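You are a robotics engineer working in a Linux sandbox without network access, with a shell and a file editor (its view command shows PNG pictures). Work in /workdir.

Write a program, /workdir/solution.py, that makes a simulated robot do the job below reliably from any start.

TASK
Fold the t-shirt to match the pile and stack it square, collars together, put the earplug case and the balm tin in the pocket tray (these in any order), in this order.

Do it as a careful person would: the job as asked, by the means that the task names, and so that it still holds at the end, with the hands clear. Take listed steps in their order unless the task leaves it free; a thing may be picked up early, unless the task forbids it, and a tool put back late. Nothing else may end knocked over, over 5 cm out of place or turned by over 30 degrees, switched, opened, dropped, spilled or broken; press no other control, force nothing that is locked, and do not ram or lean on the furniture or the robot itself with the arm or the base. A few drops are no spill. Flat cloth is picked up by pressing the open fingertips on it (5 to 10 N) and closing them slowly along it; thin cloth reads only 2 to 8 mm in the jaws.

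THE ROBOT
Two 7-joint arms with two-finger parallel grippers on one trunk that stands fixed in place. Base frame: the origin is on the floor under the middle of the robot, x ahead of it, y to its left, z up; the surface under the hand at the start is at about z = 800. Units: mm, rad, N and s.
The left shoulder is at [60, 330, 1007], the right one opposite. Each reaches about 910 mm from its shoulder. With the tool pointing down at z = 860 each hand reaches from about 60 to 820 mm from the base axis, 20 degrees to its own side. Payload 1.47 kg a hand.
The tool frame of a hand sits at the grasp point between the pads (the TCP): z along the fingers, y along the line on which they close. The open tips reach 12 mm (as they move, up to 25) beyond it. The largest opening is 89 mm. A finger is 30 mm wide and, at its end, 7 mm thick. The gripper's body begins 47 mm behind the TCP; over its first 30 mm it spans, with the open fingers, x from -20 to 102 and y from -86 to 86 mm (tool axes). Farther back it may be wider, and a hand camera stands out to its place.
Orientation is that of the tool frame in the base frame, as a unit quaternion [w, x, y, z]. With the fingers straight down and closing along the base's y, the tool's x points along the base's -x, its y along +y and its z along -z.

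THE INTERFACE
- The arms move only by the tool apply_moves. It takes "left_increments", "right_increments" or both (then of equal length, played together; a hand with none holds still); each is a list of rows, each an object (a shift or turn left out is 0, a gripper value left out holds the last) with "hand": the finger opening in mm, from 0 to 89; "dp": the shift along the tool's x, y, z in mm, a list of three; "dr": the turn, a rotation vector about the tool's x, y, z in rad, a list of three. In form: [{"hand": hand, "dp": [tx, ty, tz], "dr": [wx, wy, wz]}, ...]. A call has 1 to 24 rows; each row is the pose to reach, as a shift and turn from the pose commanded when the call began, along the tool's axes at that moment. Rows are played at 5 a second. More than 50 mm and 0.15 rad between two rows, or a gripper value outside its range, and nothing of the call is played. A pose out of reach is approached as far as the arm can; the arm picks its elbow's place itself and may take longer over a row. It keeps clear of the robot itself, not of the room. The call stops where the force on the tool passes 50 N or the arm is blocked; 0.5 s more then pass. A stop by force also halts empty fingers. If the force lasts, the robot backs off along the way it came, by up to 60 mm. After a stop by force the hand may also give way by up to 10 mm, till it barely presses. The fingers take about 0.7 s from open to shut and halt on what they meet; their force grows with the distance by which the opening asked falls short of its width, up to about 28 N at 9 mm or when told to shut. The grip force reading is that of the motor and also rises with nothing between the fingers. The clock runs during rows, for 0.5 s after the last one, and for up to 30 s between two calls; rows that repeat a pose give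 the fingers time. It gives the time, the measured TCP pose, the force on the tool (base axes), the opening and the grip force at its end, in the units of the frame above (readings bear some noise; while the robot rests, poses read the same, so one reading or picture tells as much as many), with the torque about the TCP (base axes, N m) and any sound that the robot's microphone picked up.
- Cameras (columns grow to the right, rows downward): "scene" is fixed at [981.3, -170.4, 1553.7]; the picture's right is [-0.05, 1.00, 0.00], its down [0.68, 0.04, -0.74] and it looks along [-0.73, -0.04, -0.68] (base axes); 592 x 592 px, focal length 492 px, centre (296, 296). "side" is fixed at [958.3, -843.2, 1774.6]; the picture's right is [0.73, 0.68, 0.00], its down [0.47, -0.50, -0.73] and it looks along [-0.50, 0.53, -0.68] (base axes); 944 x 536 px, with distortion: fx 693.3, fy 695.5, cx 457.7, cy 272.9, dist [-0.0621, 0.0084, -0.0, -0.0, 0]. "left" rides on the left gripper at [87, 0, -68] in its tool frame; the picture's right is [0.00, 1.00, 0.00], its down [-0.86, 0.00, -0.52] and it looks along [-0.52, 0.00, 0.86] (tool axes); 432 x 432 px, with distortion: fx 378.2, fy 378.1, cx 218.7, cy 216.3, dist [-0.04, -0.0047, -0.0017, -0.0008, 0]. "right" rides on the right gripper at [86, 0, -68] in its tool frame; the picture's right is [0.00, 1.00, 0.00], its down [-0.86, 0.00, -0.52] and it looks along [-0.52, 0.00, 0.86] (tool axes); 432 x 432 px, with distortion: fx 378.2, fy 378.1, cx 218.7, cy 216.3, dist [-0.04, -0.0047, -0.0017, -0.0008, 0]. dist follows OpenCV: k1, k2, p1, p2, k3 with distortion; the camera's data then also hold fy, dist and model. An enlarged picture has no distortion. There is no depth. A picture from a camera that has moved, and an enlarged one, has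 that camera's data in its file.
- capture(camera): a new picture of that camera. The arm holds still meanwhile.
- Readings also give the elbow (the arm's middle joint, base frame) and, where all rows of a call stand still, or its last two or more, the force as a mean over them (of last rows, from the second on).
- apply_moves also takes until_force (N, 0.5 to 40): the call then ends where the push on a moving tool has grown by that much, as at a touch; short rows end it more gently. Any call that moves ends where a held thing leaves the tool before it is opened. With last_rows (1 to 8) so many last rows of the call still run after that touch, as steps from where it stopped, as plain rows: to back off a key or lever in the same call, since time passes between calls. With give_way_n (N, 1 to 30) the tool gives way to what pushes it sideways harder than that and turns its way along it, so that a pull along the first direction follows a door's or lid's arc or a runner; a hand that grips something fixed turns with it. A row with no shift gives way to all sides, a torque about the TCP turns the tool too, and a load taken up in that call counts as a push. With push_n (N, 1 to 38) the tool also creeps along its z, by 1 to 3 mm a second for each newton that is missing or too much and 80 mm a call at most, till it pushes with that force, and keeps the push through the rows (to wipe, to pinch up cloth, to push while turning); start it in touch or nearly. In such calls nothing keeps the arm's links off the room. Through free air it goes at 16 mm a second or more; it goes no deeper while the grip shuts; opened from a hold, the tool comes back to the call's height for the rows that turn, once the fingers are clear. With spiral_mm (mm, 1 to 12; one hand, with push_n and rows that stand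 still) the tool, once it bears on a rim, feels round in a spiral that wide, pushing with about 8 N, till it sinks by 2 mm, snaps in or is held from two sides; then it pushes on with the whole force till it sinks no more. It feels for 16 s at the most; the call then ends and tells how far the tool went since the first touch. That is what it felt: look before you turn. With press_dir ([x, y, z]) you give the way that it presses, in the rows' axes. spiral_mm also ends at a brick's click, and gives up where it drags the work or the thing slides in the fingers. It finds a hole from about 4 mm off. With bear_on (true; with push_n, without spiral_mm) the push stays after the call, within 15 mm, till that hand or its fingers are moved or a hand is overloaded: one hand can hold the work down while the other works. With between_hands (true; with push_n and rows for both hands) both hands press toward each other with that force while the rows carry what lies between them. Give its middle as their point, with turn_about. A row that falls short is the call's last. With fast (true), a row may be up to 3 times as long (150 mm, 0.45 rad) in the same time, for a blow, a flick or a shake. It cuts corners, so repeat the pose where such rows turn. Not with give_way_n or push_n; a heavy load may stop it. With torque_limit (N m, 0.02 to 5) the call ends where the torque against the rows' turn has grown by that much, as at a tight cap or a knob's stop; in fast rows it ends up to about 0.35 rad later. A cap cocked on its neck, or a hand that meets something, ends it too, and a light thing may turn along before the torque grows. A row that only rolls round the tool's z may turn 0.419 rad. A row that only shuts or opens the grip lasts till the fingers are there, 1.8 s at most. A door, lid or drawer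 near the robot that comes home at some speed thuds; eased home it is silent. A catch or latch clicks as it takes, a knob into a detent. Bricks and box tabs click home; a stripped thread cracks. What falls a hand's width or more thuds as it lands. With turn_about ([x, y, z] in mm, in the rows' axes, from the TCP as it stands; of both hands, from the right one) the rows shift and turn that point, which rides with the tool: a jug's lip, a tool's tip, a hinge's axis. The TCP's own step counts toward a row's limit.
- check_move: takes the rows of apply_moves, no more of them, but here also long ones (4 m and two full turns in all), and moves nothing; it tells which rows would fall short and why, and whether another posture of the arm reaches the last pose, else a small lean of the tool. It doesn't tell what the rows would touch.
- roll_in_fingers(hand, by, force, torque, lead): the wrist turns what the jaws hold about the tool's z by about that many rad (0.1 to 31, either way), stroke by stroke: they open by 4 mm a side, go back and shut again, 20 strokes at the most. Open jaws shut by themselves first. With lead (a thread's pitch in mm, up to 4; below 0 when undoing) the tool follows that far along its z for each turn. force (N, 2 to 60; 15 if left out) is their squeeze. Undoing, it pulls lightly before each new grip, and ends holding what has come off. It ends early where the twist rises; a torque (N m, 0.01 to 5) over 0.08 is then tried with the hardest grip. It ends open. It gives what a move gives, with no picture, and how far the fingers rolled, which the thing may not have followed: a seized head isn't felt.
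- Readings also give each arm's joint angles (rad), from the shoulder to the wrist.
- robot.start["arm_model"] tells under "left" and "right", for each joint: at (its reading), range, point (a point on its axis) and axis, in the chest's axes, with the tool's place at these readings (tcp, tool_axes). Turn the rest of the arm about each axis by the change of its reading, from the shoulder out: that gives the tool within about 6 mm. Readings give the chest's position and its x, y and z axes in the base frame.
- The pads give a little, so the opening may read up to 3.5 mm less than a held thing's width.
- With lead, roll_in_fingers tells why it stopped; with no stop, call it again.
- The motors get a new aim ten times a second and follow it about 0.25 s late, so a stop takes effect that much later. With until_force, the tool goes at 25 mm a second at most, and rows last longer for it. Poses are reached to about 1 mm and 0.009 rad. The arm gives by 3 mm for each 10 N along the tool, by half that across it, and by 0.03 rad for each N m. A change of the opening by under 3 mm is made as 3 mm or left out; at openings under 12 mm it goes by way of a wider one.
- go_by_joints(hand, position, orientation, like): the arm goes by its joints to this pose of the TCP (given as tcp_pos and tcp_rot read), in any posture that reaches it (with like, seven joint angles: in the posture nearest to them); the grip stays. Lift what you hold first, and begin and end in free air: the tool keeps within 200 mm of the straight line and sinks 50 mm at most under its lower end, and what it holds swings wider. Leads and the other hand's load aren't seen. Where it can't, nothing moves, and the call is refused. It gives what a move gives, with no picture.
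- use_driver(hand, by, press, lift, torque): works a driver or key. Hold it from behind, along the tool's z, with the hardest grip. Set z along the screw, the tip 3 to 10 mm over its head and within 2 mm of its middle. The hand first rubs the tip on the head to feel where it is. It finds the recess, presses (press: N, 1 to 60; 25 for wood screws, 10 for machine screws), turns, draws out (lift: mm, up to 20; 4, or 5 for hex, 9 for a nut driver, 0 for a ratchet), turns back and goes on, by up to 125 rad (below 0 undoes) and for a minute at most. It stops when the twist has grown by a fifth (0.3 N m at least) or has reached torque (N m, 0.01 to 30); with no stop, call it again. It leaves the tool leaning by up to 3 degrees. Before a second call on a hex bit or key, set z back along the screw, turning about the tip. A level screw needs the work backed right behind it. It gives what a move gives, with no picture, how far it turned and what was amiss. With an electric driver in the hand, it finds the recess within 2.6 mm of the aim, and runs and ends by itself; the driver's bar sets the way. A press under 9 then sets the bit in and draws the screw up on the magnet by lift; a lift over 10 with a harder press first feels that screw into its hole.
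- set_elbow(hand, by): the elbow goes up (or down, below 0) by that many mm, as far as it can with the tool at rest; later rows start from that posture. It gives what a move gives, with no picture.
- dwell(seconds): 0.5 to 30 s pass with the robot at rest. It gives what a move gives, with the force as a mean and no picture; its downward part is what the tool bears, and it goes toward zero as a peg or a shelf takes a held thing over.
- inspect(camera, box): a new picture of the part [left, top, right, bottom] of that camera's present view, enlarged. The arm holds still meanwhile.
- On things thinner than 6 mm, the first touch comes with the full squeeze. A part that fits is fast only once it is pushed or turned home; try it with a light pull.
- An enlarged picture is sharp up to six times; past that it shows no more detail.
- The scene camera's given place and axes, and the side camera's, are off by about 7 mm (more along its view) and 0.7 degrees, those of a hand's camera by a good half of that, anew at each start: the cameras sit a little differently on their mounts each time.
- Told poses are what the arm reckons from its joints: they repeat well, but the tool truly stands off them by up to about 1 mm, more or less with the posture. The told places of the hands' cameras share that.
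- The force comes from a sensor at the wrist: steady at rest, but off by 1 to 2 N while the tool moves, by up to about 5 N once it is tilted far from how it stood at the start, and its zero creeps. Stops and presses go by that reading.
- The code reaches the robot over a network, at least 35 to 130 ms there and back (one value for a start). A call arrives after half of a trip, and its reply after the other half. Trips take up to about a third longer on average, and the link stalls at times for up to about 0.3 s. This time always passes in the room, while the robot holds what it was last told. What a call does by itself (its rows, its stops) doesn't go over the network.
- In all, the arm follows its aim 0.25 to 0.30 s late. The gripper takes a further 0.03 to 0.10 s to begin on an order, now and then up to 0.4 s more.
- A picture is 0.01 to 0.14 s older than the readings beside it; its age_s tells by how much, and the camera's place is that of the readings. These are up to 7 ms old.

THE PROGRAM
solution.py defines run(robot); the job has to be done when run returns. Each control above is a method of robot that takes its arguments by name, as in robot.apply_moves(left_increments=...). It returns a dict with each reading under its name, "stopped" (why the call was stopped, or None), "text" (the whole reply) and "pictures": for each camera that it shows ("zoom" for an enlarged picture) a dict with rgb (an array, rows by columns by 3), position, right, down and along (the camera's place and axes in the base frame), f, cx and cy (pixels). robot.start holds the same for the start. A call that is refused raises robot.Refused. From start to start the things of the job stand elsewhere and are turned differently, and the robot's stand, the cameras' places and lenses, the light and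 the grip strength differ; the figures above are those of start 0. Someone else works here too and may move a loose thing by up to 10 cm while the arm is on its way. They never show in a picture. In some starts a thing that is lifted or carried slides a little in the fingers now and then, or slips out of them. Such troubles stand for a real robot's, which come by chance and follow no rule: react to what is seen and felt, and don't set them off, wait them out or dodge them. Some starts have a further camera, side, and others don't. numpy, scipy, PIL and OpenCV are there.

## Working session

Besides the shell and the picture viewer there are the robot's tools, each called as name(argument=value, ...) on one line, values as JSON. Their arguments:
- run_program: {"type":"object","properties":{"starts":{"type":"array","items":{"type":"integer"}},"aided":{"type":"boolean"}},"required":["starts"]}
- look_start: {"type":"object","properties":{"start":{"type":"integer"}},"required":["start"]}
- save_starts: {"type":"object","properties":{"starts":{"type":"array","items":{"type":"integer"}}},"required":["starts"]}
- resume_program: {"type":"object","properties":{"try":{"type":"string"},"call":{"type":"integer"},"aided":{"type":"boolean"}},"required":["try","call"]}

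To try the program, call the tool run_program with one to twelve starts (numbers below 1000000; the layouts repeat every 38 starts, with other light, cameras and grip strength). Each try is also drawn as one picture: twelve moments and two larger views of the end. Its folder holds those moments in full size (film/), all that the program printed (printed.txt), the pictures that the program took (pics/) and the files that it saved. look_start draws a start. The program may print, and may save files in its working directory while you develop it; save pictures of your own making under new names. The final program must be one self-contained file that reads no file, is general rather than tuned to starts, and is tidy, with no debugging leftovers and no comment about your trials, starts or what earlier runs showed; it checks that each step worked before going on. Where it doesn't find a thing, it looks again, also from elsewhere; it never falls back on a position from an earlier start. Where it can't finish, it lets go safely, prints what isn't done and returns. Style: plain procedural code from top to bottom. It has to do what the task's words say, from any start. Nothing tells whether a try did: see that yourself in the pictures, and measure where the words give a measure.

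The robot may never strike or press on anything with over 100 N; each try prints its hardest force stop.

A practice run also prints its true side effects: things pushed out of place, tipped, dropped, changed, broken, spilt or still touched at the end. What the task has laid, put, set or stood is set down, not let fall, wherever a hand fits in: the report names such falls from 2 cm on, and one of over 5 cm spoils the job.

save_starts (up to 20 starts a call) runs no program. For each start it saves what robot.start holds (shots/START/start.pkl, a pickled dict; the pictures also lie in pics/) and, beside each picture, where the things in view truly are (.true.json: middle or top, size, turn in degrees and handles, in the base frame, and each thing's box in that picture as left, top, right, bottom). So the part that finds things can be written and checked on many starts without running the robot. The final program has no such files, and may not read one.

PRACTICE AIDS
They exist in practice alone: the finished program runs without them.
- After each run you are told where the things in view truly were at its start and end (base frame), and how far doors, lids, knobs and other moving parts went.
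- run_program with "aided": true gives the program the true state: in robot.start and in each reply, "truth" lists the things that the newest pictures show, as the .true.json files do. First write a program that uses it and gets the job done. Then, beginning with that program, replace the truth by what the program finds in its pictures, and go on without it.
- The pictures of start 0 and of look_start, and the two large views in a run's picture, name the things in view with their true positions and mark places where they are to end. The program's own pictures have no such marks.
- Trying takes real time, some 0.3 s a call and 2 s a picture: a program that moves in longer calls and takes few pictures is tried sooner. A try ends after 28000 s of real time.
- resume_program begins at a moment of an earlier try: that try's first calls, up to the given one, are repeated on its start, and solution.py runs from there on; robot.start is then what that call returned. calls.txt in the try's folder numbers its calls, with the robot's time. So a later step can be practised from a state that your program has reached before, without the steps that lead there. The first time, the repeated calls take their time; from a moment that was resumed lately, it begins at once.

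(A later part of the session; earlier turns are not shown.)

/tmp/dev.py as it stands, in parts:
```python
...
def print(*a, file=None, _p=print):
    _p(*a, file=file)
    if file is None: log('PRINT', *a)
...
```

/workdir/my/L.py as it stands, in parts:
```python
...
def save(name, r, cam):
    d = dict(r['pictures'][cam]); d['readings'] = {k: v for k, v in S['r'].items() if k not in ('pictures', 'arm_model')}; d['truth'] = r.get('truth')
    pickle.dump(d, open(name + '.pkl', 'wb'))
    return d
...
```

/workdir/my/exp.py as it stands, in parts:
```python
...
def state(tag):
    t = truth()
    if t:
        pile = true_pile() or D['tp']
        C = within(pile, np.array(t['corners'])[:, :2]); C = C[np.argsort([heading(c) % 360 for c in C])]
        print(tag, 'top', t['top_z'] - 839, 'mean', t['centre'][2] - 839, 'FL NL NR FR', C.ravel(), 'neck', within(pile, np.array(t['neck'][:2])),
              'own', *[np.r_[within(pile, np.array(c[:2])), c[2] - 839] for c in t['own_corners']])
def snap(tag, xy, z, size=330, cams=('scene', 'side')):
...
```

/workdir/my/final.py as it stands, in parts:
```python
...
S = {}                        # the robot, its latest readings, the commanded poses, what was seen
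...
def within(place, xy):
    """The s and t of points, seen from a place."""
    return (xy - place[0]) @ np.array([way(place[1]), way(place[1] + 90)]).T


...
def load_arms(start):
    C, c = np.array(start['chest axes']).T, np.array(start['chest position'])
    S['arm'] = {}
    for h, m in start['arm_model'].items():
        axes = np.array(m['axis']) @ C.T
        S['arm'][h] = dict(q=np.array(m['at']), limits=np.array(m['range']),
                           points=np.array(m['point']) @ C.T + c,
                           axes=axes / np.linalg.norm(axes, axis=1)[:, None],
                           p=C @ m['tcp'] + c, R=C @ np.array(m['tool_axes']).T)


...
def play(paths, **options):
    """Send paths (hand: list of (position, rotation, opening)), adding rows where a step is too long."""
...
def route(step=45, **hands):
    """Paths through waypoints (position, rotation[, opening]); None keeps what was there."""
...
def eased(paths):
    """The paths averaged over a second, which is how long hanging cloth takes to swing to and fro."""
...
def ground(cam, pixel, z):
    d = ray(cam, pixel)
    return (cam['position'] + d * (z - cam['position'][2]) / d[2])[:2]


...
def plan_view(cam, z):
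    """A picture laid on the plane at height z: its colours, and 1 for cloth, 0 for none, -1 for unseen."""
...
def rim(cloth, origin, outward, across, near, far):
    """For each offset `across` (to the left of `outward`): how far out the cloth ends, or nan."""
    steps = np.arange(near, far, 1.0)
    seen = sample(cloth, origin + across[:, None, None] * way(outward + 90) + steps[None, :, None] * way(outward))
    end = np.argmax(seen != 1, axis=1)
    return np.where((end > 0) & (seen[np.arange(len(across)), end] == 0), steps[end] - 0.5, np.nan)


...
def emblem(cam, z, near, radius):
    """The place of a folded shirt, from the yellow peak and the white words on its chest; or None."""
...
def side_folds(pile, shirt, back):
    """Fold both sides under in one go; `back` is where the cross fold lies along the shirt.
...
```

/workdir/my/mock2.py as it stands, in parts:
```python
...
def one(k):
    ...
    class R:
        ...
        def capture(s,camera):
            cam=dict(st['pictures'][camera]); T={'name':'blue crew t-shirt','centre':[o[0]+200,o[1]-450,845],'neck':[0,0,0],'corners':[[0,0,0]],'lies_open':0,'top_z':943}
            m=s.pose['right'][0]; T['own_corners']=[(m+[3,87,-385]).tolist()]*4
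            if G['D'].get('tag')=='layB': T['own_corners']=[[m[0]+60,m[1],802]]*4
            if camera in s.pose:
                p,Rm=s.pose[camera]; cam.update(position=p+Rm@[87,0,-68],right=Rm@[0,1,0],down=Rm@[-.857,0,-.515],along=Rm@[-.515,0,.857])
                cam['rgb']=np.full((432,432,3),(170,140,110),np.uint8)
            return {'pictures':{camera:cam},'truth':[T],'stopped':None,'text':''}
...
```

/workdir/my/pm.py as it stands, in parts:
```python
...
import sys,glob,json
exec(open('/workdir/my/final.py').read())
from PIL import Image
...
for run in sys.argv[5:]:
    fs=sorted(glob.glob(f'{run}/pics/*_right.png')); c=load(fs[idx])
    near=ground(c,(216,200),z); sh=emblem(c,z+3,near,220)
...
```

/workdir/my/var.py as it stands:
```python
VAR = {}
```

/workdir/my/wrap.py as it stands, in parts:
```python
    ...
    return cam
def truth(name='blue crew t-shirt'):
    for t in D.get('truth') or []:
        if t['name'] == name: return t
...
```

View /workdir/my/v.png

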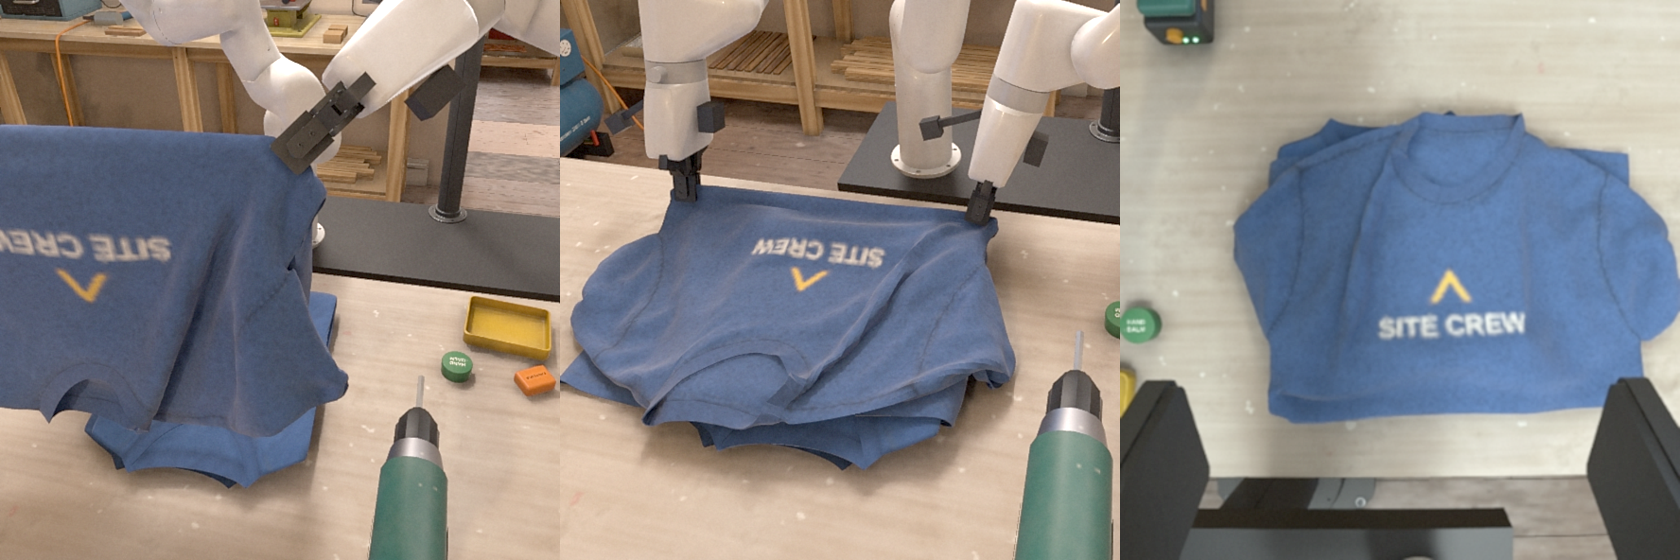

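```bash
cd /workdir; cat > my/t22.py <<'EOF'
import sys,glob,json,pickle,os
exec(open('/workdir/my/final.py').read())
from PIL import Image
np.set_printoptions(precision=0,suppress=True,linewidth=200)
def load(f):
    c=json.load(open(f.replace('.png','.json'))); c['rgb']=np.array(Image.open(f).convert('RGB'))
    for k in ('position','right','down','along'): c[k]=np.array(c[k],float)
    return c
items=[]
for run in sorted(glob.glob('runs/0[2-3][0-9]_start*')):
    if run<'runs/021': continue
    if run.startswith('runs/036'): items.append((run,load(sorted(glob.glob(f'{run}/pics/*_right.png'))[-5]))); continue
    fs=sorted(glob.glob(f'{run}/p*_lay2_right.pkl'))
    if fs: items.append((run,pickle.load(open(fs[-1],'rb'))))
for run,c in items:
    sh=emblem(c,843,ground(c,(250,220),843),220)
    if sh is None: print(run,'none'); continue
    P=plan_view(c,839)[1]; B=plan_view(c,803)[1]
    S_=np.array([-140.,-100,-60,0,40,80,120])
    L=rim(P,sh[0],sh[1]+90,-S_,100,360); R=rim(B,sh[0],sh[1]-90,S_,100,360)
    t=[x for x in (c.get('truth') or []) if x['name']=='blue crew t-shirt']
    print(run[5:],'L',L,'R',R, (t[0]['lies_open'],t[0]['top_z'],within(sh,np.array(t[0]['neck'][:2]))) if t else '')
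EOF
python3 my/t22.py | cut -c1-170
```

```text
021_start152 L [228. 240. 268. 284. 280. 250. 214.] R [ nan 242.  nan  nan  nan 258. 176.] (0.53, 855.0, array([166.,   1.]))
021_start154 L [228. 228. 240. 258. 276. 254. 216.] R [ nan 256.  nan  nan 266. 232. 166.] (0.49, 859.0, array([163.,  -2.]))
021_start155 L [232. 228. 248. 264. 262. 240. 206.] R [ nan 230.  nan  nan 268. 238. 164.] (0.49, 860.0, array([170.,  -1.]))
021_start158 L [228. 230. 242. 248. 260. 246. 222.] R [ nan  nan 266.  nan  nan 222. 164.] (0.47, 861.0, array([167.,  -8.]))
021_start160 L [226. 224. 234. 256. 258. 238. 194.] R [ nan 242. 272.  nan 292. 254. 194.] (0.49, 865.0, array([175., -13.]))
021_start161 L [230. 232. 264. 282. 266. 242. 218.] R [ nan  nan  nan  nan 280. 252. 190.] (0.49, 864.0, array([163.,  -4.]))
021_start163 L [228. 230. 236. 264. 286. 268. 210.] R [ nan  nan 276.  nan  nan 250. 192.] (0.48, 865.0, array([184., -19.]))
021_start164 L [228. 226. 244. 266. 278. 260. 212.] R [234. 266.  nan  nan 284. 244. 176.] (0.49, 865.0, array([171., -13.]))
021_start166 L [224. 228. 248. 268. 270. 256. 218.] R [ nan 256.  nan 288. 284. 242. 172.] (0.5, 854.0, array([165.,  -4.]))
021_start176 L [226. 228. 244. 272. 288. 264. 220.] R [ nan  nan 262.  nan  nan 240. 172.] (0.5, 859.0, array([168., -10.]))
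021_start179 L [232. 232. 246. 266. 256. 242. 212.] R [234. 236.  nan  nan  nan 244. 166.] (0.51, 859.0, array([168.,  -8.]))
021_start182 L [224. 230. 246. 266. 272. 238. 206.] R [ nan 238.  nan  nan  nan 252. 180.] (0.52, 862.0, array([165.,  -4.]))
022_start191 L [230. 228. 240. 260. 272. 256. 220.] R [ nan 264.  nan  nan  nan 242. 188.] (0.48, 859.0, array([166.,  -4.]))
022_start192 L [226. 222. 236. 258. 266. 244. 212.] R [ nan 228.  nan 264. 254. 230. 172.] (0.48, 863.0, array([165.,   3.]))
022_start194 L [228. 236. 252. 286. 284. 256. 222.] R [ nan  nan  nan  nan  nan 250. 172.] (0.5, 862.0, array([169., -10.]))
022_start195 L [224. 226. 238. 248. 256. 240. 210.] R [ nan  nan  nan  nan  nan 242. 182.] (0.47, 864.0, array([164.,   1.]))
022_start197 L [232. 234. 252. 288. 278. 240. 224.] R [ nan 244.  nan  nan  nan 242. 166.] (0.5, 864.0, array([164.,   3.]))
022_start200 L [220. 222. 244. 268. 274. 250. 210.] R [ nan  nan 268.  nan  nan 238. 166.] (0.48, 868.0, array([166., -13.]))
022_start203 L [220. 222. 234. 248. 260. 246. 210.] R [182. 260.  nan  nan  nan 246. 176.] (0.48, 860.0, array([165.,  -2.]))
022_start208 L [240. 236. 248. 274. 280. 246. 224.] R [ nan  nan  nan  nan  nan 236. 168.] (0.48, 863.0, array([170.,  -1.]))
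022_start212 L [230. 226. 242. 262. 270. 264. 214.] R [ nan  nan  nan  nan  nan 254. 182.] (0.48, 857.0, array([169., -11.]))
022_start213 L [234. 236. 260. 294. 278. 258. 222.] R [236. 242.  nan  nan  nan 252. 186.] (0.5, 863.0, array([168.,  -6.]))
022_start217 L [226. 222. 236. 264. 278. 260. 214.] R [ nan 248.  nan  nan 282. 244. 184.] (0.49, 863.0, array([172., -13.]))
022_start221 L [238. 236. 246. 268. 286. 256. 218.] R [232. 244.  nan  nan 258. 222. 170.] (0.48, 861.0, array([167.,  -2.]))
023_start228 L [234. 230. 246. 276. 282. 252. 214.] R [ nan 262.  nan  nan  nan 240. 176.] (0.49, 857.0, array([164.,  -6.]))
023_start229 L [224. 226. 236. 254. 262. 248. 204.] R [170. 236.  nan  nan  nan 242. 172.] (0.49, 859.0, array([167.,  -3.]))
023_start232 L [230. 234. 260. 290. 284. 250. 210.] R [ nan  nan  nan  nan  nan 242. 178.] (0.49, 862.0, array([163.,  -7.]))
023_start236 L [234. 230. 244. 260. 278. 272. 220.] R [ nan 246.  nan  nan 260. 238. 174.] (0.48, 855.0, array([172., -11.]))
023_start237 L [222. 222. 234. 260. 264. 244. 202.] R [ nan  nan  nan  nan 278. 246. 188.] (0.48, 873.0, array([172., -15.]))
023_start239 L [236. 234. 248. 280. 298. 272. 224.] R [182.  nan  nan  nan  nan 248. 186.] (0.49, 864.0, array([170., -10.]))
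023_start241 L [232. 230. 258. 282. 278. 248. 212.] R [ nan  nan  nan  nan  nan 248. 190.] (0.48, 852.0, array([164.,  -2.]))
023_start242 L [230. 228. 248. 282. 262. 246. 206.] R [ nan 262.  nan 282. 280. 244. 180.] (0.49, 862.0, array([164.,  -5.]))
023_start246 L [230. 230. 240. 260. 266. 220. 210.] R [ nan  nan  nan 270. 270. 232. 168.] (0.47, 860.0, array([163.,   4.]))
023_start247 L [238. 234. 264. 270. 262. 236. 218.] R [ nan  nan  nan  nan  nan 242. 170.] (0.49, 869.0, array([160.,  -7.]))
023_start258 L [226. 228. 246. 280. 284. 252. 230.] R [ nan 242.  nan  nan  nan 264. 194.] (0.48, 864.0, array([164.,  -1.]))
023_start265 L [232. 228. 242. 246. 256. 234. 224.] R [ nan  nan 262. 280. 278. 242. 178.] (0.47, 859.0, array([168.,  -9.]))
027_start268 L [226. 226. 234. 262. 276. 234. 210.] R [ nan 238.  nan  nan  nan 252. 182.] (0.48, 864.0, array([165.,   0.]))
027_start269 L [230. 232. 242. 258. 274. 266. 224.] R [ nan  nan  nan  nan  nan 240. 186.] (0.48, 861.0, array([172., -12.]))
027_start272 L [232. 228. 248. 270. 264. 254. 212.] R [ nan 234.  nan  nan  nan 232. 156.] (0.48, 862.0, array([163.,  -8.]))
027_start274 L [230. 234. 244. 252. 254. 238. 212.] R [ nan  nan  nan  nan  nan 256. 196.] (0.47, 867.0, array([166.,  -6.]))
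027_start276 L [232. 234. 252. 266. 286. 260. 220.] R [ nan  nan 278.  nan  nan 246. 194.] (0.5, 858.0, array([172.,  -7.]))
027_start277 L [232. 236. 248. 258. 262. 248. 220.] R [ nan  nan  nan  nan 268. 236. 172.] (0.48, 866.0, array([166.,  -9.]))
027_start281 L [228. 226. 248. 270. 284. 258. 220.] R [ nan 254. 282.  nan 276. 246. 180.] (0.49, 859.0, array([166.,  -7.]))
027_start285 L [228. 226. 238. 256. 264. 254. 202.] R [ nan  nan 280. 280. 272. 236. 176.] (0.48, 867.0, array([166.,  -8.]))
027_start288 L [218. 214. 256. 260. 274. 216. 208.] R [ nan  nan  nan  nan  nan 242. 180.] (0.47, 863.0, array([165.,  -3.]))
027_start290 L [226. 216. 232. 250. 262. 258. 214.] R [ nan 250. 286.  nan 282. 240. 166.] (0.48, 857.0, array([164.,  -9.]))
027_start293 L [232. 236. 250. 268. 284. 252. 224.] R [ nan 242.  nan  nan  nan 250. 178.] (0.48, 857.0, array([165., -10.]))
027_start303 L [236. 230. 244. 266. 276. 254. 216.] R [ nan  nan  nan  nan  nan 242. 182.] (0.49, 857.0, array([166.,  -9.]))
028_start306 L [230. 228. 248. 272. 268. 254. 216.] R [238. 238. 274.  nan 256. 240. 194.] (0.49, 857.0, array([170.,  -3.]))
028_start309 L [230. 230. 240. 254. 264. 254. 230.] R [ nan 234.  nan  nan  nan 248. 170.] (0.47, 853.0, array([167.,  -4.]))
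028_start311 L [232. 226. 236. 264. 272. 256. 236.] R [ nan 240.  nan  nan  nan 258. 226.] (0.49, 858.0, array([164.,   0.]))
028_start312 L [236. 232. 248. 268. 280. 258. 228.] R [ nan  nan  nan  nan  nan 254. 214.] (0.48, 858.0, array([167.,  -7.]))
028_start314 L [230. 228. 236. 250. 248. 244. 216.] R [ nan  nan  nan  nan  nan 258. 218.] (0.48, 864.0, array([172., -10.]))
028_start315 L [224. 230. 244. 258. 260. 242. 226.] R [ nan  nan  nan  nan  nan 260. 216.] (0.48, 862.0, array([165.,  -6.]))
028_start316 L [230. 228. 242. 258. 258. 248. 216.] R [ nan 238. 266.  nan 282. 248. 174.] (0.48, 863.0, array([168., -11.]))
028_start322 L [220. 224. 242. 262. 280. 264. 218.] R [ nan  nan 284.  nan  nan 248. 186.] (0.49, 858.0, array([169., -10.]))
028_start327 L [218. 214. 238. 262. 262. 230. 200.] R [226. 228.  nan  nan 276. 256. 192.] (0.5, 863.0, array([176.,  -3.]))
028_start331 L [240. 242. 254. 276. 294. 268. 242.] R [ nan 232.  nan  nan  nan 248. 194.] (0.5, 854.0, array([162.,  -2.]))
028_start336 L [230. 228. 246. 274. 268. 246. 210.] R [ nan  nan  nan  nan  nan 274. 246.] (0.49, 869.0, array([164., -12.]))
032_start325 L [232. 236. 242. 254. 268. 252. 232.] R [ nan 240.  nan  nan  nan 252. 214.] (0.49, 859.0, array([168.,  -9.]))
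033_start325 L [228. 230. 244. 262. 264. 250. 226.] R [ nan 238.  nan  nan  nan 260. 202.] (0.48, 859.0, array([165.,  -7.]))
035_start344 L [222. 222. 238. 252. 250. 238. 198.] R [232. 232.  nan 272. 264. 236. 210.] (0.48, 854.0, array([170., -12.]))
035_start347 L [222. 228. 248. 278. 294. 248. 224.] R [ nan  nan  nan  nan  nan 248. 196.] (0.49, 863.0, array([171.,  -3.]))
035_start350 L [232. 230. 240. 264. 280. 260. 224.] R [ nan  nan 274.  nan  nan 248. 188.] (0.49, 861.0, array([163.,  -3.]))
035_start353 L [222. 224. 234. 254. 262. 232. 210.] R [ nan  nan  nan  nan  nan 256. 248.] (0.48, 877.0, array([168., -16.]))
035_start354 L [232. 232. 242. 260. 278. 262. 220.] R [ nan 236.  nan  nan 276. 248. 200.] (0.49, 858.0, array([169.,  -7.]))
035_start355 L [232. 226. 264. 272. 256. 232. 216.] R [ nan  nan  nan  nan  nan 266. 228.] (0.49, 860.0, array([163.,  -1.]))
035_start360 L [236. 234. 244. 262. 264. 254. 226.] R [ nan  nan  nan  nan  nan  nan 218.] (0.48, 860.0, array([166.,  -5.]))
035_start361 L [228. 228. 246. 278. 282. 256. 224.] R [ nan  nan  nan  nan  nan 248. 214.] (0.48, 859.0, array([168., -11.]))
035_start363 L [224. 228. 248. 266. 274. 266. 212.] R [ nan 238. 274.  nan 266. 234. 214.] (0.49, 865.0, array([166.,  -8.]))
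035_start364 L [218. 218. 232. 244. 246. 246. 212.] R [ nan  nan  nan  nan  nan 242. 226.] (0.48, 865.0, array([168., -16.]))
035_start369 L [244. 246. 258. 268. 282. 268. 248.] R [ nan 244.  nan  nan  nan 264. 224.] (0.49, 856.0, array([160.,  -5.]))
035_start379 L [224. 224. 234. 248. 252. 244. 212.] R [ nan  nan  nan  nan  nan 246. 200.] (0.49, 863.0, array([168., -14.]))
036_start380 L [218. 214. 222. 238. 248. 238. 198.] R [ nan 256. 282.  nan 282. 256. 236.] 
036_start381 L [228. 224. 240. 266. 272. 254. 220.] R [ nan 240.  nan  nan  nan 250. 208.] 
036_start382 L [222. 224. 236. 262. 278. 262. 214.] R [ nan 246.  nan  nan  nan 252. 204.] 
036_start383 L [228. 228. 244. 260. 268. 262. 218.] R [ nan 236.  nan  nan  nan 252. 196.] 
036_start384 L [228. 226. 244. 280. 284. 266. 214.] R [ nan  nan  nan  nan  nan 256. 200.] 
036_start385 L [236. 238. 264. 292. 282. 256. 236.] R [ nan  nan  nan  nan  nan  nan 202.] 
036_start386 L [218. 218. 234. 268. 280. 248. 210.] R [ nan  nan  nan  nan  nan 246. 210.] 
036_start387 L [240. 234. 244. 254. 268. 238. 216.] R [ nan  nan 262.  nan  nan 246. 208.] 
036_start388 L [226. 218. 226. 240. 252. 238. 198.] R [ nan 236. 262. 272. 270. 246. 228.] 
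036_start389 L [230. 228. 254. 256. 256. 244. 218.] R [ nan 236.  nan  nan  nan 266. 192.] 
036_start390 L [226. 226. 238. 258. 266. 260. 218.] R [ nan  nan 266. 280. 278. 244. 202.] 
036_start391 L [238. 234. 254. 276. 288. 260. 218.] R [ nan  nan  nan  nan  nan 258. 194.] 
038_start380 L [222. 218. 226. 244. 254. 240. 208.] R [ nan 258.  nan  nan 282. 254. 238.] (0.47, 869.0, array([180., -30.]))
```

```bash
cd /workdir; ls -d runs/*start364 runs/*start322 runs/*start277; python3 - <<'EOF'
import glob,pickle,numpy as np,cv2
from PIL import Image
rows=[]
for run in ['035_start364','028_start322']+[r[5:] for r in glob.glob('runs/*start277')][:1]:
    row=[]
    for pat in ('lay2_right','jfold_right','low_right','check_right'):
        fs=sorted(glob.glob(f'runs/{run}/p*_{pat}.pkl'))
        im=pickle.load(open(fs[-1],'rb'))['rgb'] if fs else np.zeros((432,432,3),np.uint8)
        im=np.clip(255*(im/max(np.percentile(im,97),1))**0.8,0,255).astype(np.uint8); cv2.putText(im,run[4:]+pat[:5],(3,15),0,0.6,(255,255,0),2); row.append(im)
    rows.append(np.hstack(row))
Image.fromarray(np.vstack(rows)).save('my/v.png')
EOF
```

```text
runs/027_start277
runs/028_start322
runs/035_start364
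```

View /workdir/my/v.png

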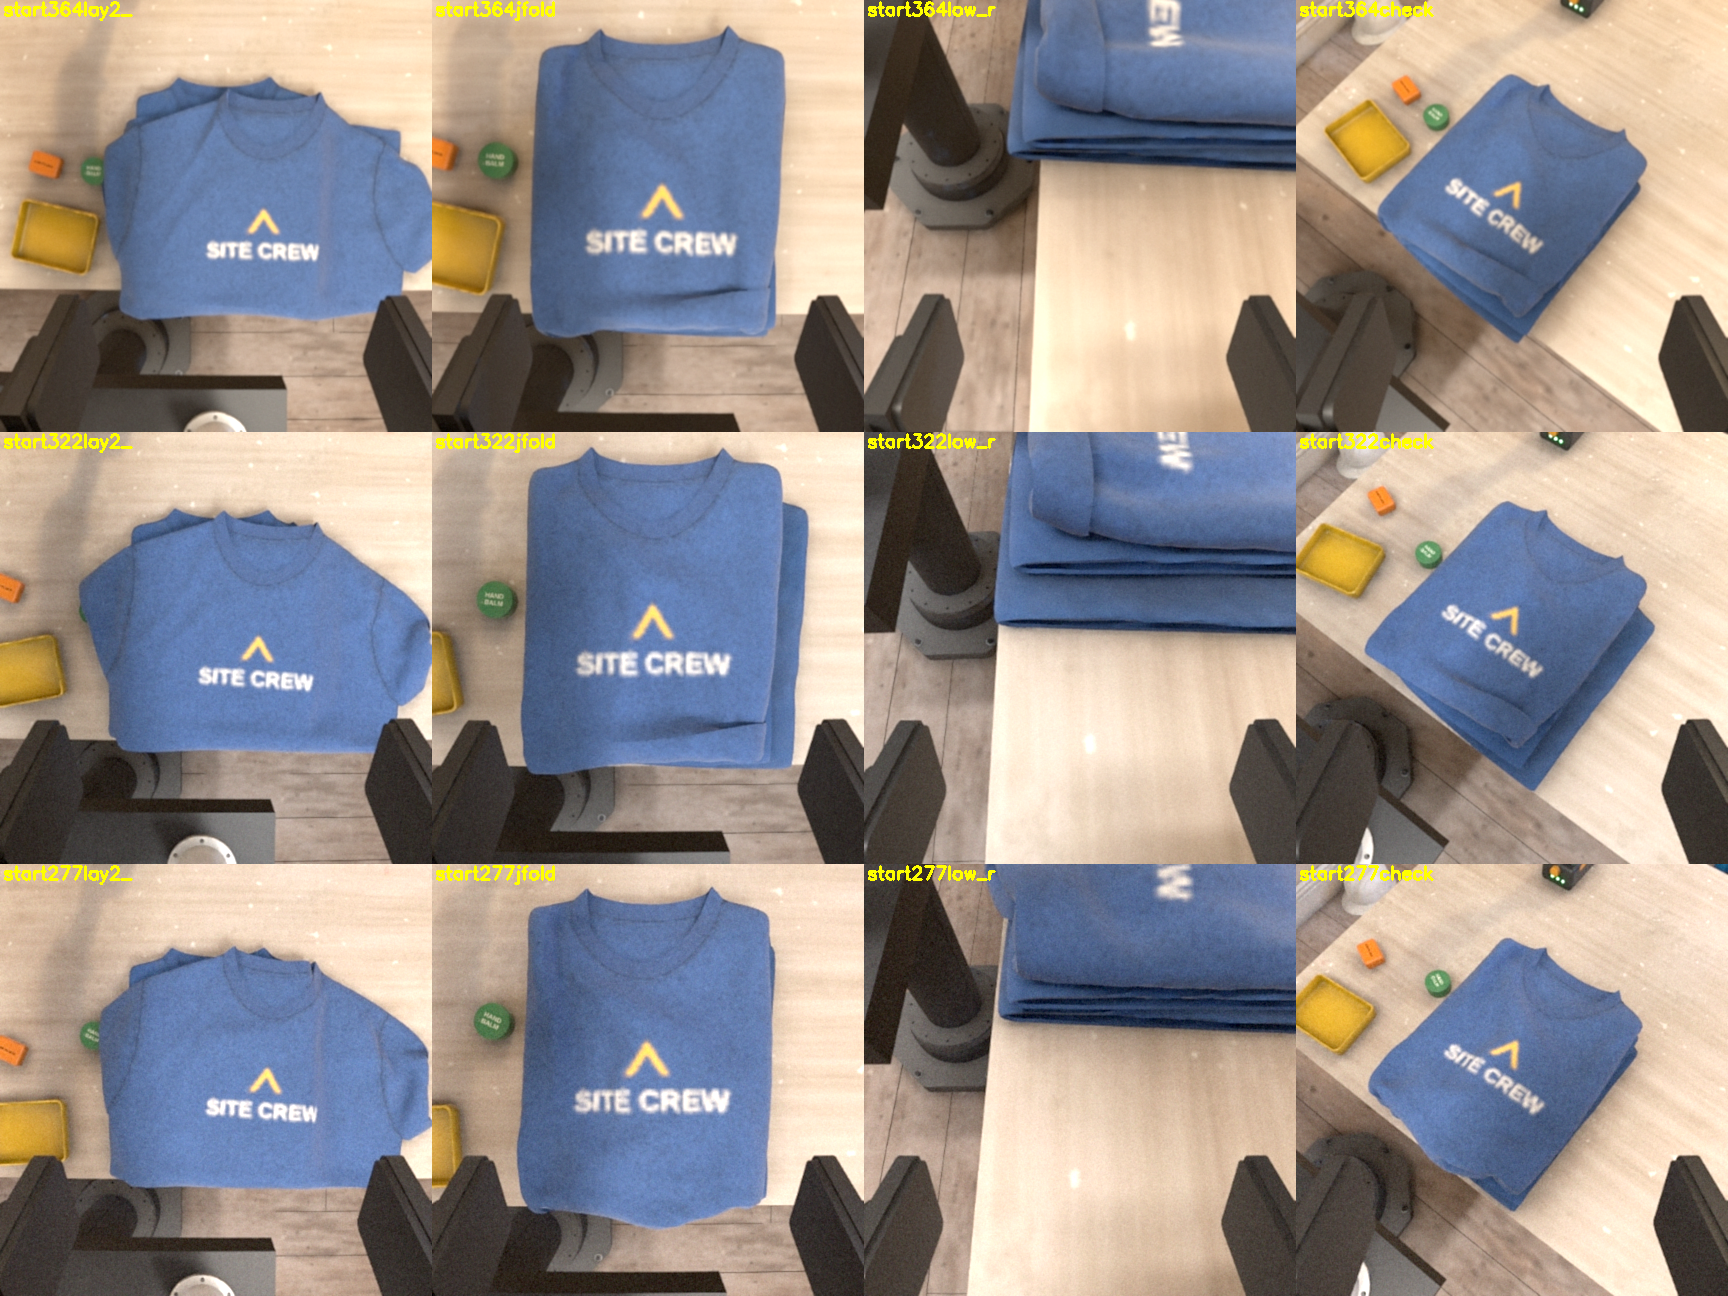

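```bash
cd /workdir; grep -n 'capture' runs/035_start364/calls.txt | tr '\n' ';'; echo; sed -n '/===== lay2/,/===== pat/p' runs/035_start364/log.txt | cut -c1-190; ls runs/035_start364/pics | head -5; ls shots/22 shots/22/pics; sed -n '/===== jfold/,/===== pat/p' runs/028_start322/log.txt | cut -c1-190
```

```text
4:4 9.8 s capture;6:6 12.0 s capture;8:8 15.5 s capture;10:10 19.0 s capture;13:13 27.0 s capture;16:16 34.0 s capture;19:19 42.8 s capture;21:21 45.3 s capture;28:28 58.9 s capture;30:30 60.6 s capture;41:41 87.3 s capture;46:46 96.0 s capture;48:48 97.2 s capture;57:57 122.7 s capture;70:70 152.2 s capture;86:86 195.3 s capture;103:103 238.9 s capture;108:108 250.6 s capture;112:112 256.1 s capture;121:121 276.2 s capture;129:129 293.3 s capture;137:137 310.5 s capture;141:141 320.5 s capture;143:143 323.2 s capture;153:153 338.9 s capture;155:155 340.1 s capture;157:157 342.3 s capture;167:167 357.1 s capture;
[1848 152.1] ===== lay2
[1851 155.3]     l[ 382.  300. 1120.] F[-0. -0.  0.] g88.7 r[ 492. -706. 1080.] F[ 0. -0. -0.] g88.7 N 0 0 
[1855 158.3]     l[ 502.  -89. 1081.] F[-0.  0. -0.] g88.7 r[ 492. -706. 1080.] F[0. 0. 0.] g88.7 N 0 0 
[1858 161.2]     l[ 502. -225.  888.] F[-0.  0.  0.] g59.8 r[ 511. -608.  846.] F[ 0.  0. -0.] g59.5 N 0 0 
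[1879 163.1]     l[ 501. -225.  866.] F[-0. -0.  0.] g59.8 r[ 511. -608.  824.] F[-0.  0.  2.] g59.8 N 0 0 
[1893 164.0]     l[ 501. -225.  865.] F[-0.  0.  3.] g59.8 r[ 511. -608.  824.] F[-1.  0.  4.] g59.8 N 0 0 
[1952 166.2]     l[ 500. -225.  869.] F[-1. -2.  5.] g4.1 r[ 512. -608.  827.] F[-1.  0.  7.] g4.8 N 28 7 
[2176 172.6]     l[ 501. -225.  869.] F[-1. -2.  5.] g4.1 r[ 512. -608.  828.] F[-0.  0.  1.] g4.8 N 28 6 
[2214 173.9]     l[ 501. -225.  869.] F[-0. -1.  5.] g4.1 r[ 512. -608.  828.] F[0. 0. 2.] g3.7 N 28 27 
[2357 178.8]     l[ 673. -206. 1252.] F[ 0. -1. -1.] g4.1 r[ 667. -612. 1253.] F[ 0.  0. -1.] g3.7 N 28 28 
[2380 180.7]     l[ 673. -195. 1252.] F[ 0. -2. -1.] g4.1 r[ 668. -624. 1253.] F[ 0.  2. -1.] g3.7 N 28 28 stopped in row 6 (left hand): the force on the tool changed by as much as was asked
[2460 185.8]     l[ 340. -199.  870.] F[ 0. -0.  1.] g4.1 r[ 338. -613.  869.] F[ 0.  0. -0.] g3.7 N 28 28 
[2501 188.5]     l[ 323. -180.  957.] F[ 0. -0. -0.] g44.5 r[ 319. -612.  959.] F[ 0.  0. -0.] g44.9 N 0 0 
[2505 191.2]     l[ 399.  160. 1081.] F[-0.  0.  0.] g88.7 r[ 585. -445. 1149.] F[ 0.  0. -0.] g44.9 N 0 0 
[2510 193.8]     l[ 399.  160. 1081.] F[-0. -0. -0.] g88.7 r[ 495. -383. 1230.] F[ 0. -0. -0.] g44.9 N 0 0 
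[2513 195.1]     l[ 399.  160. 1081.] F[-0. -0. -0.] g88.7 r[ 450. -344. 1316.] F[ 0. -0. -1.] g88.7 N 0 0 
[2515 195.1] RESULT cross_fold (([ 497. -403.] -1.3) -156.2) true pile None
[2515 195.1] ===== jfold
[2519 198.1]     l[ 399.  160. 1081.] F[ 0.  0. -0.] g88.7 r[ 602. -378. 1080.] F[-0. -0.  0.] g88.7 N 0 0 
[2526 201.2]     l[ 368. -106. 1080.] F[-0.  0.  0.] g88.7 r[ 602. -378. 1080.] F[ 0.  0. -0.] g88.7 N 0 0 
[2536 203.9]     l[ 364. -247.  888.] F[-0.  0.  0.] g66.0 r[ 623. -278.  882.] F[-0. -0. -0.] g79.9 N 0 0 
[2576 205.8]     l[ 365. -247.  866.] F[-0. -0.  0.] g66.0 r[ 623. -279.  860.] F[ 0. -0.  2.] g79.9 N 0 0 
[2598 206.7]     l[ 365. -247.  864.] F[ 0. -0.  2.] g66.0 r[ 624. -279.  859.] F[-1. -1.  5.] g80.2 N 0 1 
[2626 207.6]     l[ 365. -247.  863.] F[-0.  0.  4.] g66.3 r[ 624. -278.  859.] F[-1. -2.  7.] g80.9 N 1 2 
[2740 210.3]     l[ 364. -248.  869.] F[-0.  1.  8.] g5.1 r[ 624. -278.  869.] F[-0. -2.  8.] g8.2 N 27 19 
[2915 215.8]     l[ 396. -125. 1362.] F[ 1. -0. -1.] g4.8 r[ 649. -216. 1347.] F[-1.  0. -0.] g6.8 N 28 16 
[2931 216.9]     l[ 396. -125. 1368.] F[ 1. -0. -2.] g4.8 r[ 649. -216. 1352.] F[-1.  0. -0.] g6.8 N 28 15 
[3058 223.2]     l[ 390. -476. 1132.] F[ 1.  0. -1.] g4.8 r[ 638. -559. 1133.] F[-1.  0. -0.] g6.8 N 28 16 
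[3075 224.1]     l[ 390. -477. 1130.] F[ 1. -0. -1.] g4.8 r[ 638. -560. 1131.] F[-1.  0. -0.] g6.8 N 28 16 
[3206 229.2]     l[ 387. -201.  880.] F[ 0. -0.  0.] g4.8 r[ 648. -226.  883.] F[ 0. -1.  0.] g6.8 N 28 16 
[3250 231.9]     l[ 378. -160.  959.] F[-0.  0. -0.] g34.7 r[ 649. -222.  974.] F[ 0. -0.  0.] g34.7 N 0 0 
[3255 234.9]     l[ 400.  160. 1080.] F[-0. -0. -0.] g88.7 r[ 584. -438. 1150.] F[0. 0. 0.] g34.7 N 0 0 
[3260 237.7]     l[ 400.  160. 1080.] F[-0. -0. -0.] g88.7 r[ 494. -377. 1230.] F[-0. -0. -0.] g34.7 N 0 0 
[3262 238.7]     l[ 400.  160. 1080.] F[-0. -0. -0.] g88.7 r[ 450. -336. 1176.] F[ 0. -0. -0.] g88.4 N 0 0 
[3263 238.7] RESULT side_folds ([ 524. -342.] -1.1) true pile ([ 528. -344.] 0.0)
[3263 238.7] STATE jfold top_z 891.0 corners [144. 139.] [-170.  141.] [-169. -107.] [ 146. -133.] neck [162.   1.] lower slab [ 1. -9.] -3.0
[3263 238.7] ===== pat
000_left.json
000_left.png
000_right.json
000_right.png
000_scene.json
shots/22:
pics
start.pkl

shots/22/pics:
000_left.json
000_left.png
000_left.true.json
000_right.json
000_right.png
000_right.true.json
000_scene.json
000_scene.png
000_scene.true.json
000_side.json
000_side.png
000_side.true.json
[2939 176.2] ===== jfold
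[2941 178.5]     l[ 401.  162. 1083.] F[ 0. -0.  0.] g88.4 r[ 585. -398. 1079.] F[ 0.  0. -0.] g88.4 
[2944 181.6]     l[ 352. -118. 1080.] F[ 1. -0. -0.] g88.4 r[ 585. -398. 1079.] F[-0.  0.  0.] g88.4 
[2946 184.2]     l[ 348. -258.  888.] F[ 1. -0. -0.] g66.4 r[ 605. -300.  882.] F[-0. -0. -0.] g79.6 
[2961 186.0]     l[ 348. -258.  867.] F[ 1. -0.  0.] g66.4 r[ 605. -300.  860.] F[-0.  0.  2.] g79.6 
[2986 187.6]     l[ 348. -258.  864.] F[0. 0. 3.] g66.4 r[ 605. -300.  860.] F[-0.  1.  5.] g80.0 
[3029 189.8]     l[ 347. -258.  869.] F[ 1. -2.  5.] g5.2 r[ 605. -300.  868.] F[ 0. -0.  6.] g6.7 
[3129 195.5]     l[ 373. -138. 1363.] F[ 1.  0. -0.] g4.8 r[ 624. -230. 1348.] F[-1.  0. -1.] g6.3 
[3147 197.1]     l[ 373. -138. 1369.] F[ 1. -0. -0.] g4.8 r[ 624. -231. 1354.] F[-0.  0. -1.] g6.3 
[3243 202.6]     l[ 364. -489. 1131.] F[ 1. -0. -1.] g4.4 r[ 611. -574. 1134.] F[-0.  0. -0.] g6.3 
[3261 203.4]     l[ 365. -490. 1129.] F[ 1. -0. -0.] g4.4 r[ 610. -576. 1133.] F[-1.  0. -1.] g6.3 
[3390 208.3]     l[ 364. -212.  879.] F[ 1. -0.  0.] g4.4 r[ 623. -242.  882.] F[-1.  0.  0.] g6.3 
[3429 210.1]     l[ 356. -172.  958.] F[0. 0. 0.] g34.4 r[ 624. -238.  974.] F[-0.  0. -1.] g35.3 
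[3436 213.0]     l[ 399.  160. 1080.] F[-0. -0. -0.] g88.8 r[ 560. -452. 1151.] F[0. 0. 0.] g35.3 
[3439 214.9]     l[ 399.  160. 1080.] F[ 1. -0. -0.] g88.8 r[ 472. -391. 1230.] F[ 0.  0. -0.] g35.3 
[3442 216.0]     l[ 399.  160. 1080.] F[-0.  0. -0.] g88.8 r[ 428. -350. 1177.] F[-0. -0.  0.] g88.8 
[3444 216.0] RESULT side_folds ([ 511. -352.] -0.1) true pile ([ 503. -358.] -1.0)
[3444 216.0] STATE jfold top_z 893.0 corners [ 152. -134.] [151. 148.] [-181.  137.] [-159. -113.] neck [170.   4.] lower slab [  2. -43.] -2.0
[3444 216.0] ===== pat
```

```bash
cd /workdir; ls runs/035_start364/pics | head -9 | tr '\n' ' '; sed -n 92,95p runs/035_start364/calls.txt; cat > my/x.py <<'EOF'
SRC = '035_start364'
def experiment(pile, shirt, back):
    global carry, pinch
    pinch = lambda *a, **k: None
    n = [0]
    def carry(step=45, ease=False, **hands):
        paths = route(step, **hands)
        paths = eased(paths) if ease else paths
        n[0] += 1; N = len(paths['left'])
        cuts = {1: [N], 2: [N // 2, N], 3: [N // 2]}.get(n[0], [])
        k = 0
        for c in cuts:
            play({h: p[k:c] for h, p in paths.items()}); k = c
            m = (S['left'][0] + S['right'][0]) / 2
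            snap('s%d_%d' % (n[0], c), m[:2], (m[2] + 840) / 2, 330)
        if k < N: play({h: p[k:] for h, p in paths.items()})
    side_folds(pile, shirt, back); state('fold')
EOF
cat my/final.py my/wrap.py my/var.py my/exp.py my/x.py > solution.py
```

```text
000_left.json 000_left.png 000_right.json 000_right.png 000_scene.json 000_scene.png 000_side.json 000_side.png 005_left.json 92 207.6 s apply_moves
93 210.3 s apply_moves
94 215.8 s apply_moves
95 216.9 s apply_moves
```

resume_program(try="035_start364", call=93, aided=true)

```text
start 364: the program ran to its end; ended at 243 s after 27 calls; force stops 0; side effects: crew pile was pushed out of place; picture: runs/039_start364/film.png
truly, at the start (base frame, mm): blue crew t-shirt middle [575.0, -644.0, 845.0], its own corners (two of the hem, then the upper outer ends) [[468.0, -653.0, 808.0], [587.0, -637.0, 801.0], [473.0, -710.0, 801.0], [502.0, -585.0, 801.0]], the middle of its top edge [703.0, -675.0, 803.0], 12% lying open; earplug case middle [568.0, -52.0, 810.0], turned -107.0 degrees; pocket tray top [449.0, -70.0, 804.0], turned -103.0 degrees; balm tin middle [557.0, -134.0, 810.0], turned -95.0 degrees; pocket tray middle [449.0, -70.0, 812.0], turned -103.0 degrees
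truly, at the end (base frame, mm): blue crew t-shirt middle [512.0, -335.0, 852.0], its own corners (two of the hem, then the upper outer ends) [[642.0, -289.0, 841.0], [675.0, -383.0, 841.0], [568.0, -267.0, 840.0], [544.0, -363.0, 853.0]], the middle of its top edge [690.0, -343.0, 841.0], 27% lying open; earplug case middle [568.0, -52.0, 810.0], turned -107.0 degrees; pocket tray top [449.0, -70.0, 804.0], turned -103.0 degrees; balm tin middle [557.0, -134.0, 810.0], turned -95.0 degrees; folded crew t-shirt middle [528.0, -344.0, 829.0], turned -90.0 degrees; pocket tray middle [449.0, -70.0, 812.0], turned -103.0 degrees; folded crew t-shirt middle [529.0, -353.0, 809.0], turned -93.0 degrees; drill driver chuck middle [837.0, -190.0, 1007.0], turned to -0.0 degrees (shut 0.0, open 360.0)
truly, parts that move: drill driver chuck turns from 0 (shut) to 360 (open) degrees: -0 at the start, -0 to -0 on the way, -0 at the end; glue gun trigger slides from 0 (shut) to 12 (open) mm: -0 at the start, -0 to -0 on the way, -0 at the end; glue gun switch turns from -8 (shut) to 8 (open) degrees: -8 at the start, -8 to -8 on the way, -8 at the end; fluted dowel slides from 0 (shut) to 25 (open) mm: 0 at the start, 0 to 0 on the way, 0 at the end; drill driver trigger slides from 0 (shut) to 8 (open) mm: -0 at the start, -0 to -0 on the way, -0 at the end; drill driver battery release button slides from 0 (shut) to 4 (open) mm: -0 at the start, -0 to -0 on the way, -0 at the end; drill driver direction switch slides from 0 (shut) to 8 (open) mm: 0 at the start, 0 to 0 on the way, 0 at the end; arbor press ram slides from 0 (shut) to 40 (open) mm: -0 at the start, -0 to -0 on the way, -0 at the end
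s1_25 top 529.0 mean 345.0 FL NL NR FR [ 180.  127.  133.  205. -167.  220. -135.  113.] neck [161. 144.] own [130. 205. 435.] [156. 171. 158.] [ 34. 133.  37.] [ 35. 212. 359.]
s2_12 top 375.0 mean 198.0 FL NL NR FR [ 149.   16.  -88.  100. -173.  -19.  172.  -56.] neck [156. -45.] own [127.  10. 279.] [146.  11.   4.] [ 39. 141.  -4.] [ 30.  13. 203.]
s2_25 top 291.0 mean 135.0 FL NL NR FR [ -96.   26. -174. -180.  146. -234.  147.  -38.] neck [ 154. -201.] own [ 123. -162.  187.] [147. -38.   2.] [41. 77.  1.] [  17. -153.  111.]
s3_10 top 199.0 mean 66.0 FL NL NR FR [  29.  100. -171.   -6. -169. -141.  179. -157.] neck [ 161. -102.] own [117. -13.  83.] [146. -41.   3.] [41. 77.  1.] [ 14. -34.  20.]
fold top 47.0 mean 13.0 FL NL NR FR [ 142.  136. -171.  139. -168. -103.  148. -132.] neck [162.   1.] own [114.  55.   2.] [147. -39.   2.] [40. 77.  1.] [ 16. -19.  14.]
```

```bash
cd /workdir; cp my/final.py solution.py; python3 - <<'EOF'
from PIL import Image
import glob
fs=sorted(glob.glob('/workdir/runs/039_start364/z*side.png'))+sorted(glob.glob('/workdir/runs/039_start364/z*scene.png'))
ims=[Image.open(f).convert('RGB').resize((450,450)).point(lambda v:min(255,int(255*(v/200)**0.7))) for f in fs]
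W=Image.new('RGB',(450*4,900))
for i,m in enumerate(ims): W.paste(m,(450*(i%4),450*(i//4)))
W.save('/workdir/my/v.png')
EOF
```

```text
(no output)
```

View /workdir/my/v.png

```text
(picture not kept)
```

```bash
cd /workdir; diff my/final.py solution.py && echo same; diff my/final.py my/final_036.py && echo same036; ls runs/039_start364; cat runs/039_start364/log.txt | cut -c1-170 | head -40; cat runs/039_start364/calls.txt | tail -30 | tr '\n' ';'
```

```text
same
same036
calls.txt
film
film.png
log.txt
p09_jfold_right.pkl
pics
printed.txt
solution.py
z01_s1_25_scene.png
z02_s1_25_side.png
z03_s2_12_scene.png
z04_s2_12_side.png
z05_s2_25_scene.png
z06_s2_25_side.png
z07_s3_10_scene.png
z08_s3_10_side.png
[1596 210.3]     l[ 364. -248.  869.] F[-0.  1.  8.] g5.1 r[ 624. -278.  869.] F[-0. -2.  8.] g8.2 N 28 19 
[1596 210.3] ===== jfold
[1703 216.0]     l[ 397. -128. 1358.] F[ 1.  0. -1.] g4.8 r[ 649. -218. 1342.] F[-1.  0. -0.] g6.8 N 28 16 
[1713 216.9]     l[ 397. -128. 1364.] F[ 1. -0. -1.] g4.8 r[ 649. -218. 1347.] F[-1.  0. -0.] g6.8 N 28 16 
[1731 216.9] PRINT s1_25 top 529.0 mean 345.0 FL NL NR FR [ 180.  127.  133.  205. -167.  220. -135.  113.] neck [161. 144.] own [130. 205. 435.] [156. 171. 158.] [ 34. 1
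[1797 221.9]     l[ 393. -325. 1209.] F[ 1. -0. -1.] g4.8 r[ 646. -411. 1193.] F[-1.  0. -0.] g6.8 N 29 16 
[1814 221.9] PRINT s2_12 top 375.0 mean 198.0 FL NL NR FR [ 149.   16.  -88.  100. -173.  -19.  172.  -56.] neck [156. -45.] own [127.  10. 279.] [146.  11.   4.] [ 39. 1
[1870 226.2]     l[ 392. -478. 1122.] F[ 1. -0. -1.] g4.8 r[ 640. -562. 1125.] F[-1.  0. -0.] g6.5 N 28 16 
[1889 226.2] PRINT s2_25 top 291.0 mean 135.0 FL NL NR FR [ -96.   26. -174. -180.  146. -234.  147.  -38.] neck [ 154. -201.] own [ 123. -162.  187.] [147. -38.   2.] [4
[1941 230.0]     l[ 388. -362. 1031.] F[ 0.  0. -1.] g4.4 r[ 645. -402. 1033.] F[-0.  0. -0.] g6.5 N 28 15 
[1959 230.0] PRINT s3_10 top 199.0 mean 66.0 FL NL NR FR [  29.  100. -171.   -6. -169. -141.  179. -157.] neck [ 161. -102.] own [117. -13.  83.] [146. -41.   3.] [41. 7
[2010 233.9]     l[ 388. -200.  875.] F[-0. -2.  2.] g4.8 r[ 647. -227.  878.] F[ 0. -2.  2.] g6.8 N 28 16 
[2033 235.8]     l[ 378. -159.  953.] F[ 0. -0. -0.] g34.7 r[ 646. -222.  969.] F[0. 0. 0.] g34.7 N 0 0 
[2037 238.7]     l[ 399.  160. 1078.] F[-0. -0. -0.] g88.7 r[ 584. -439. 1144.] F[ 0. -0. -0.] g34.7 N 0 0 
[2041 240.7]     l[ 399.  160. 1077.] F[-0. -0. -0.] g88.7 r[ 494. -377. 1230.] F[ 0.  0. -0.] g34.7 N 0 0 
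[2043 242.3]     l[ 400.  160. 1077.] F[-0. -0. -0.] g88.7 r[ 449. -337. 1176.] F[-0.  0.  0.] g88.7 N 0 0 
[2046 242.3] RESULT side_folds ([ 523. -343.] -0.9) true pile ([ 528. -344.] 0.0)
[2046 242.3] STATE jfold top_z 886.0 corners [142. 136.] [-171.  139.] [-168. -103.] [ 148. -132.] neck [162.   1.] lower slab [ 1. -9.] -3.0
[2046 242.3] PRINT fold top 47.0 mean 13.0 FL NL NR FR [ 142.  136. -171.  139. -168. -103.  148. -132.] neck [162.   1.] own [114.  55.   2.] [147. -39.   2.] [40. 77.  
91 206.7 s apply_moves;92 207.6 s apply_moves;93 210.3 s apply_moves;94 216.0 s apply_moves;95 216.9 s apply_moves;96 217.0 s capture;97 217.1 s inspect;98 217.4 s capture;99 217.6 s inspect;100 221.9 s apply_moves;101 222.0 s capture;102 222.2 s inspect;103 222.5 s capture;104 222.6 s inspect;105 226.2 s apply_moves;106 226.3 s capture;107 226.5 s inspect;108 226.8 s capture;109 226.9 s inspect;110 230.0 s apply_moves;111 230.2 s capture;112 230.3 s inspect;113 230.6 s capture;114 230.8 s inspect;115 233.9 s apply_moves;116 235.8 s apply_moves;117 238.7 s apply_moves;118 240.7 s go_by_joints;119 242.3 s apply_moves;120 242.5 s capture;
```

```bash
cd /workdir; python3 - <<'EOF'
from PIL import Image
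fs=['z02_s1_25_side.png','z01_s1_25_scene.png']
ims=[Image.open('/workdir/runs/039_start364/'+f).convert('RGB').resize((750,750)).point(lambda v:min(255,int(255*(v/170)**0.8))) for f in fs]
W=Image.new('RGB',(1500,750))
for i,m in enumerate(ims): W.paste(m,(750*i,0))
W.save('/workdir/my/v.png')
EOF
grep -h 'RESULT cross_fold' runs/02[78]*/log.txt runs/035*/log.txt | awk '{print $(NF-3)}' | tr '\n' ' '; echo; for r in runs/02[78]_* runs/035_*; do echo -n "${r#runs/}:$(grep -h 'RESULT cross_fold' $r/log.txt | sed -E 's/.*\) (-[0-9.]+)\) true.*/\1/') "; done
```

```text
-167.4) -170.2) -167.5) -154.5) -176.7) -171.0) -174.2) -168.7) -157.9) -164.4) -169.8) -170.4) -173.6) -156.3) -163.1) -158.3) -161.4) -164.5) -161.6) -163.1) -169.1) -172.1) -156.3) -166.6) -165.5) -174.2) -151.4) -162.5) -165.9) -163.5) -161.1) -168.7) -156.2) -163.9) -168.9) 
027_start268:-167.4 027_start269:-170.2 027_start272:-167.5 027_start274:-154.5 027_start276:-176.7 027_start277:-171.0 027_start281:-174.2 027_start285:-168.7 027_start288:-157.9 027_start290:-164.4 027_start293:-169.8 027_start303:-170.4 028_start306:-173.6 028_start309:-156.3 028_start311:-163.1 028_start312:-158.3 028_start314:-161.4 028_start315:-164.5 028_start316:-161.6 028_start322:-163.1 028_start325: 028_start327:-169.1 028_start331:-172.1 028_start336:-156.3 035_start344:-166.6 035_start347:-165.5 035_start350:-174.2 035_start353:-151.4 035_start354:-162.5 035_start355:-165.9 035_start360:-163.5 035_start361:-161.1 035_start363:-168.7 035_start364:-156.2 035_start369:-163.9 035_start379:-168.9 
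```

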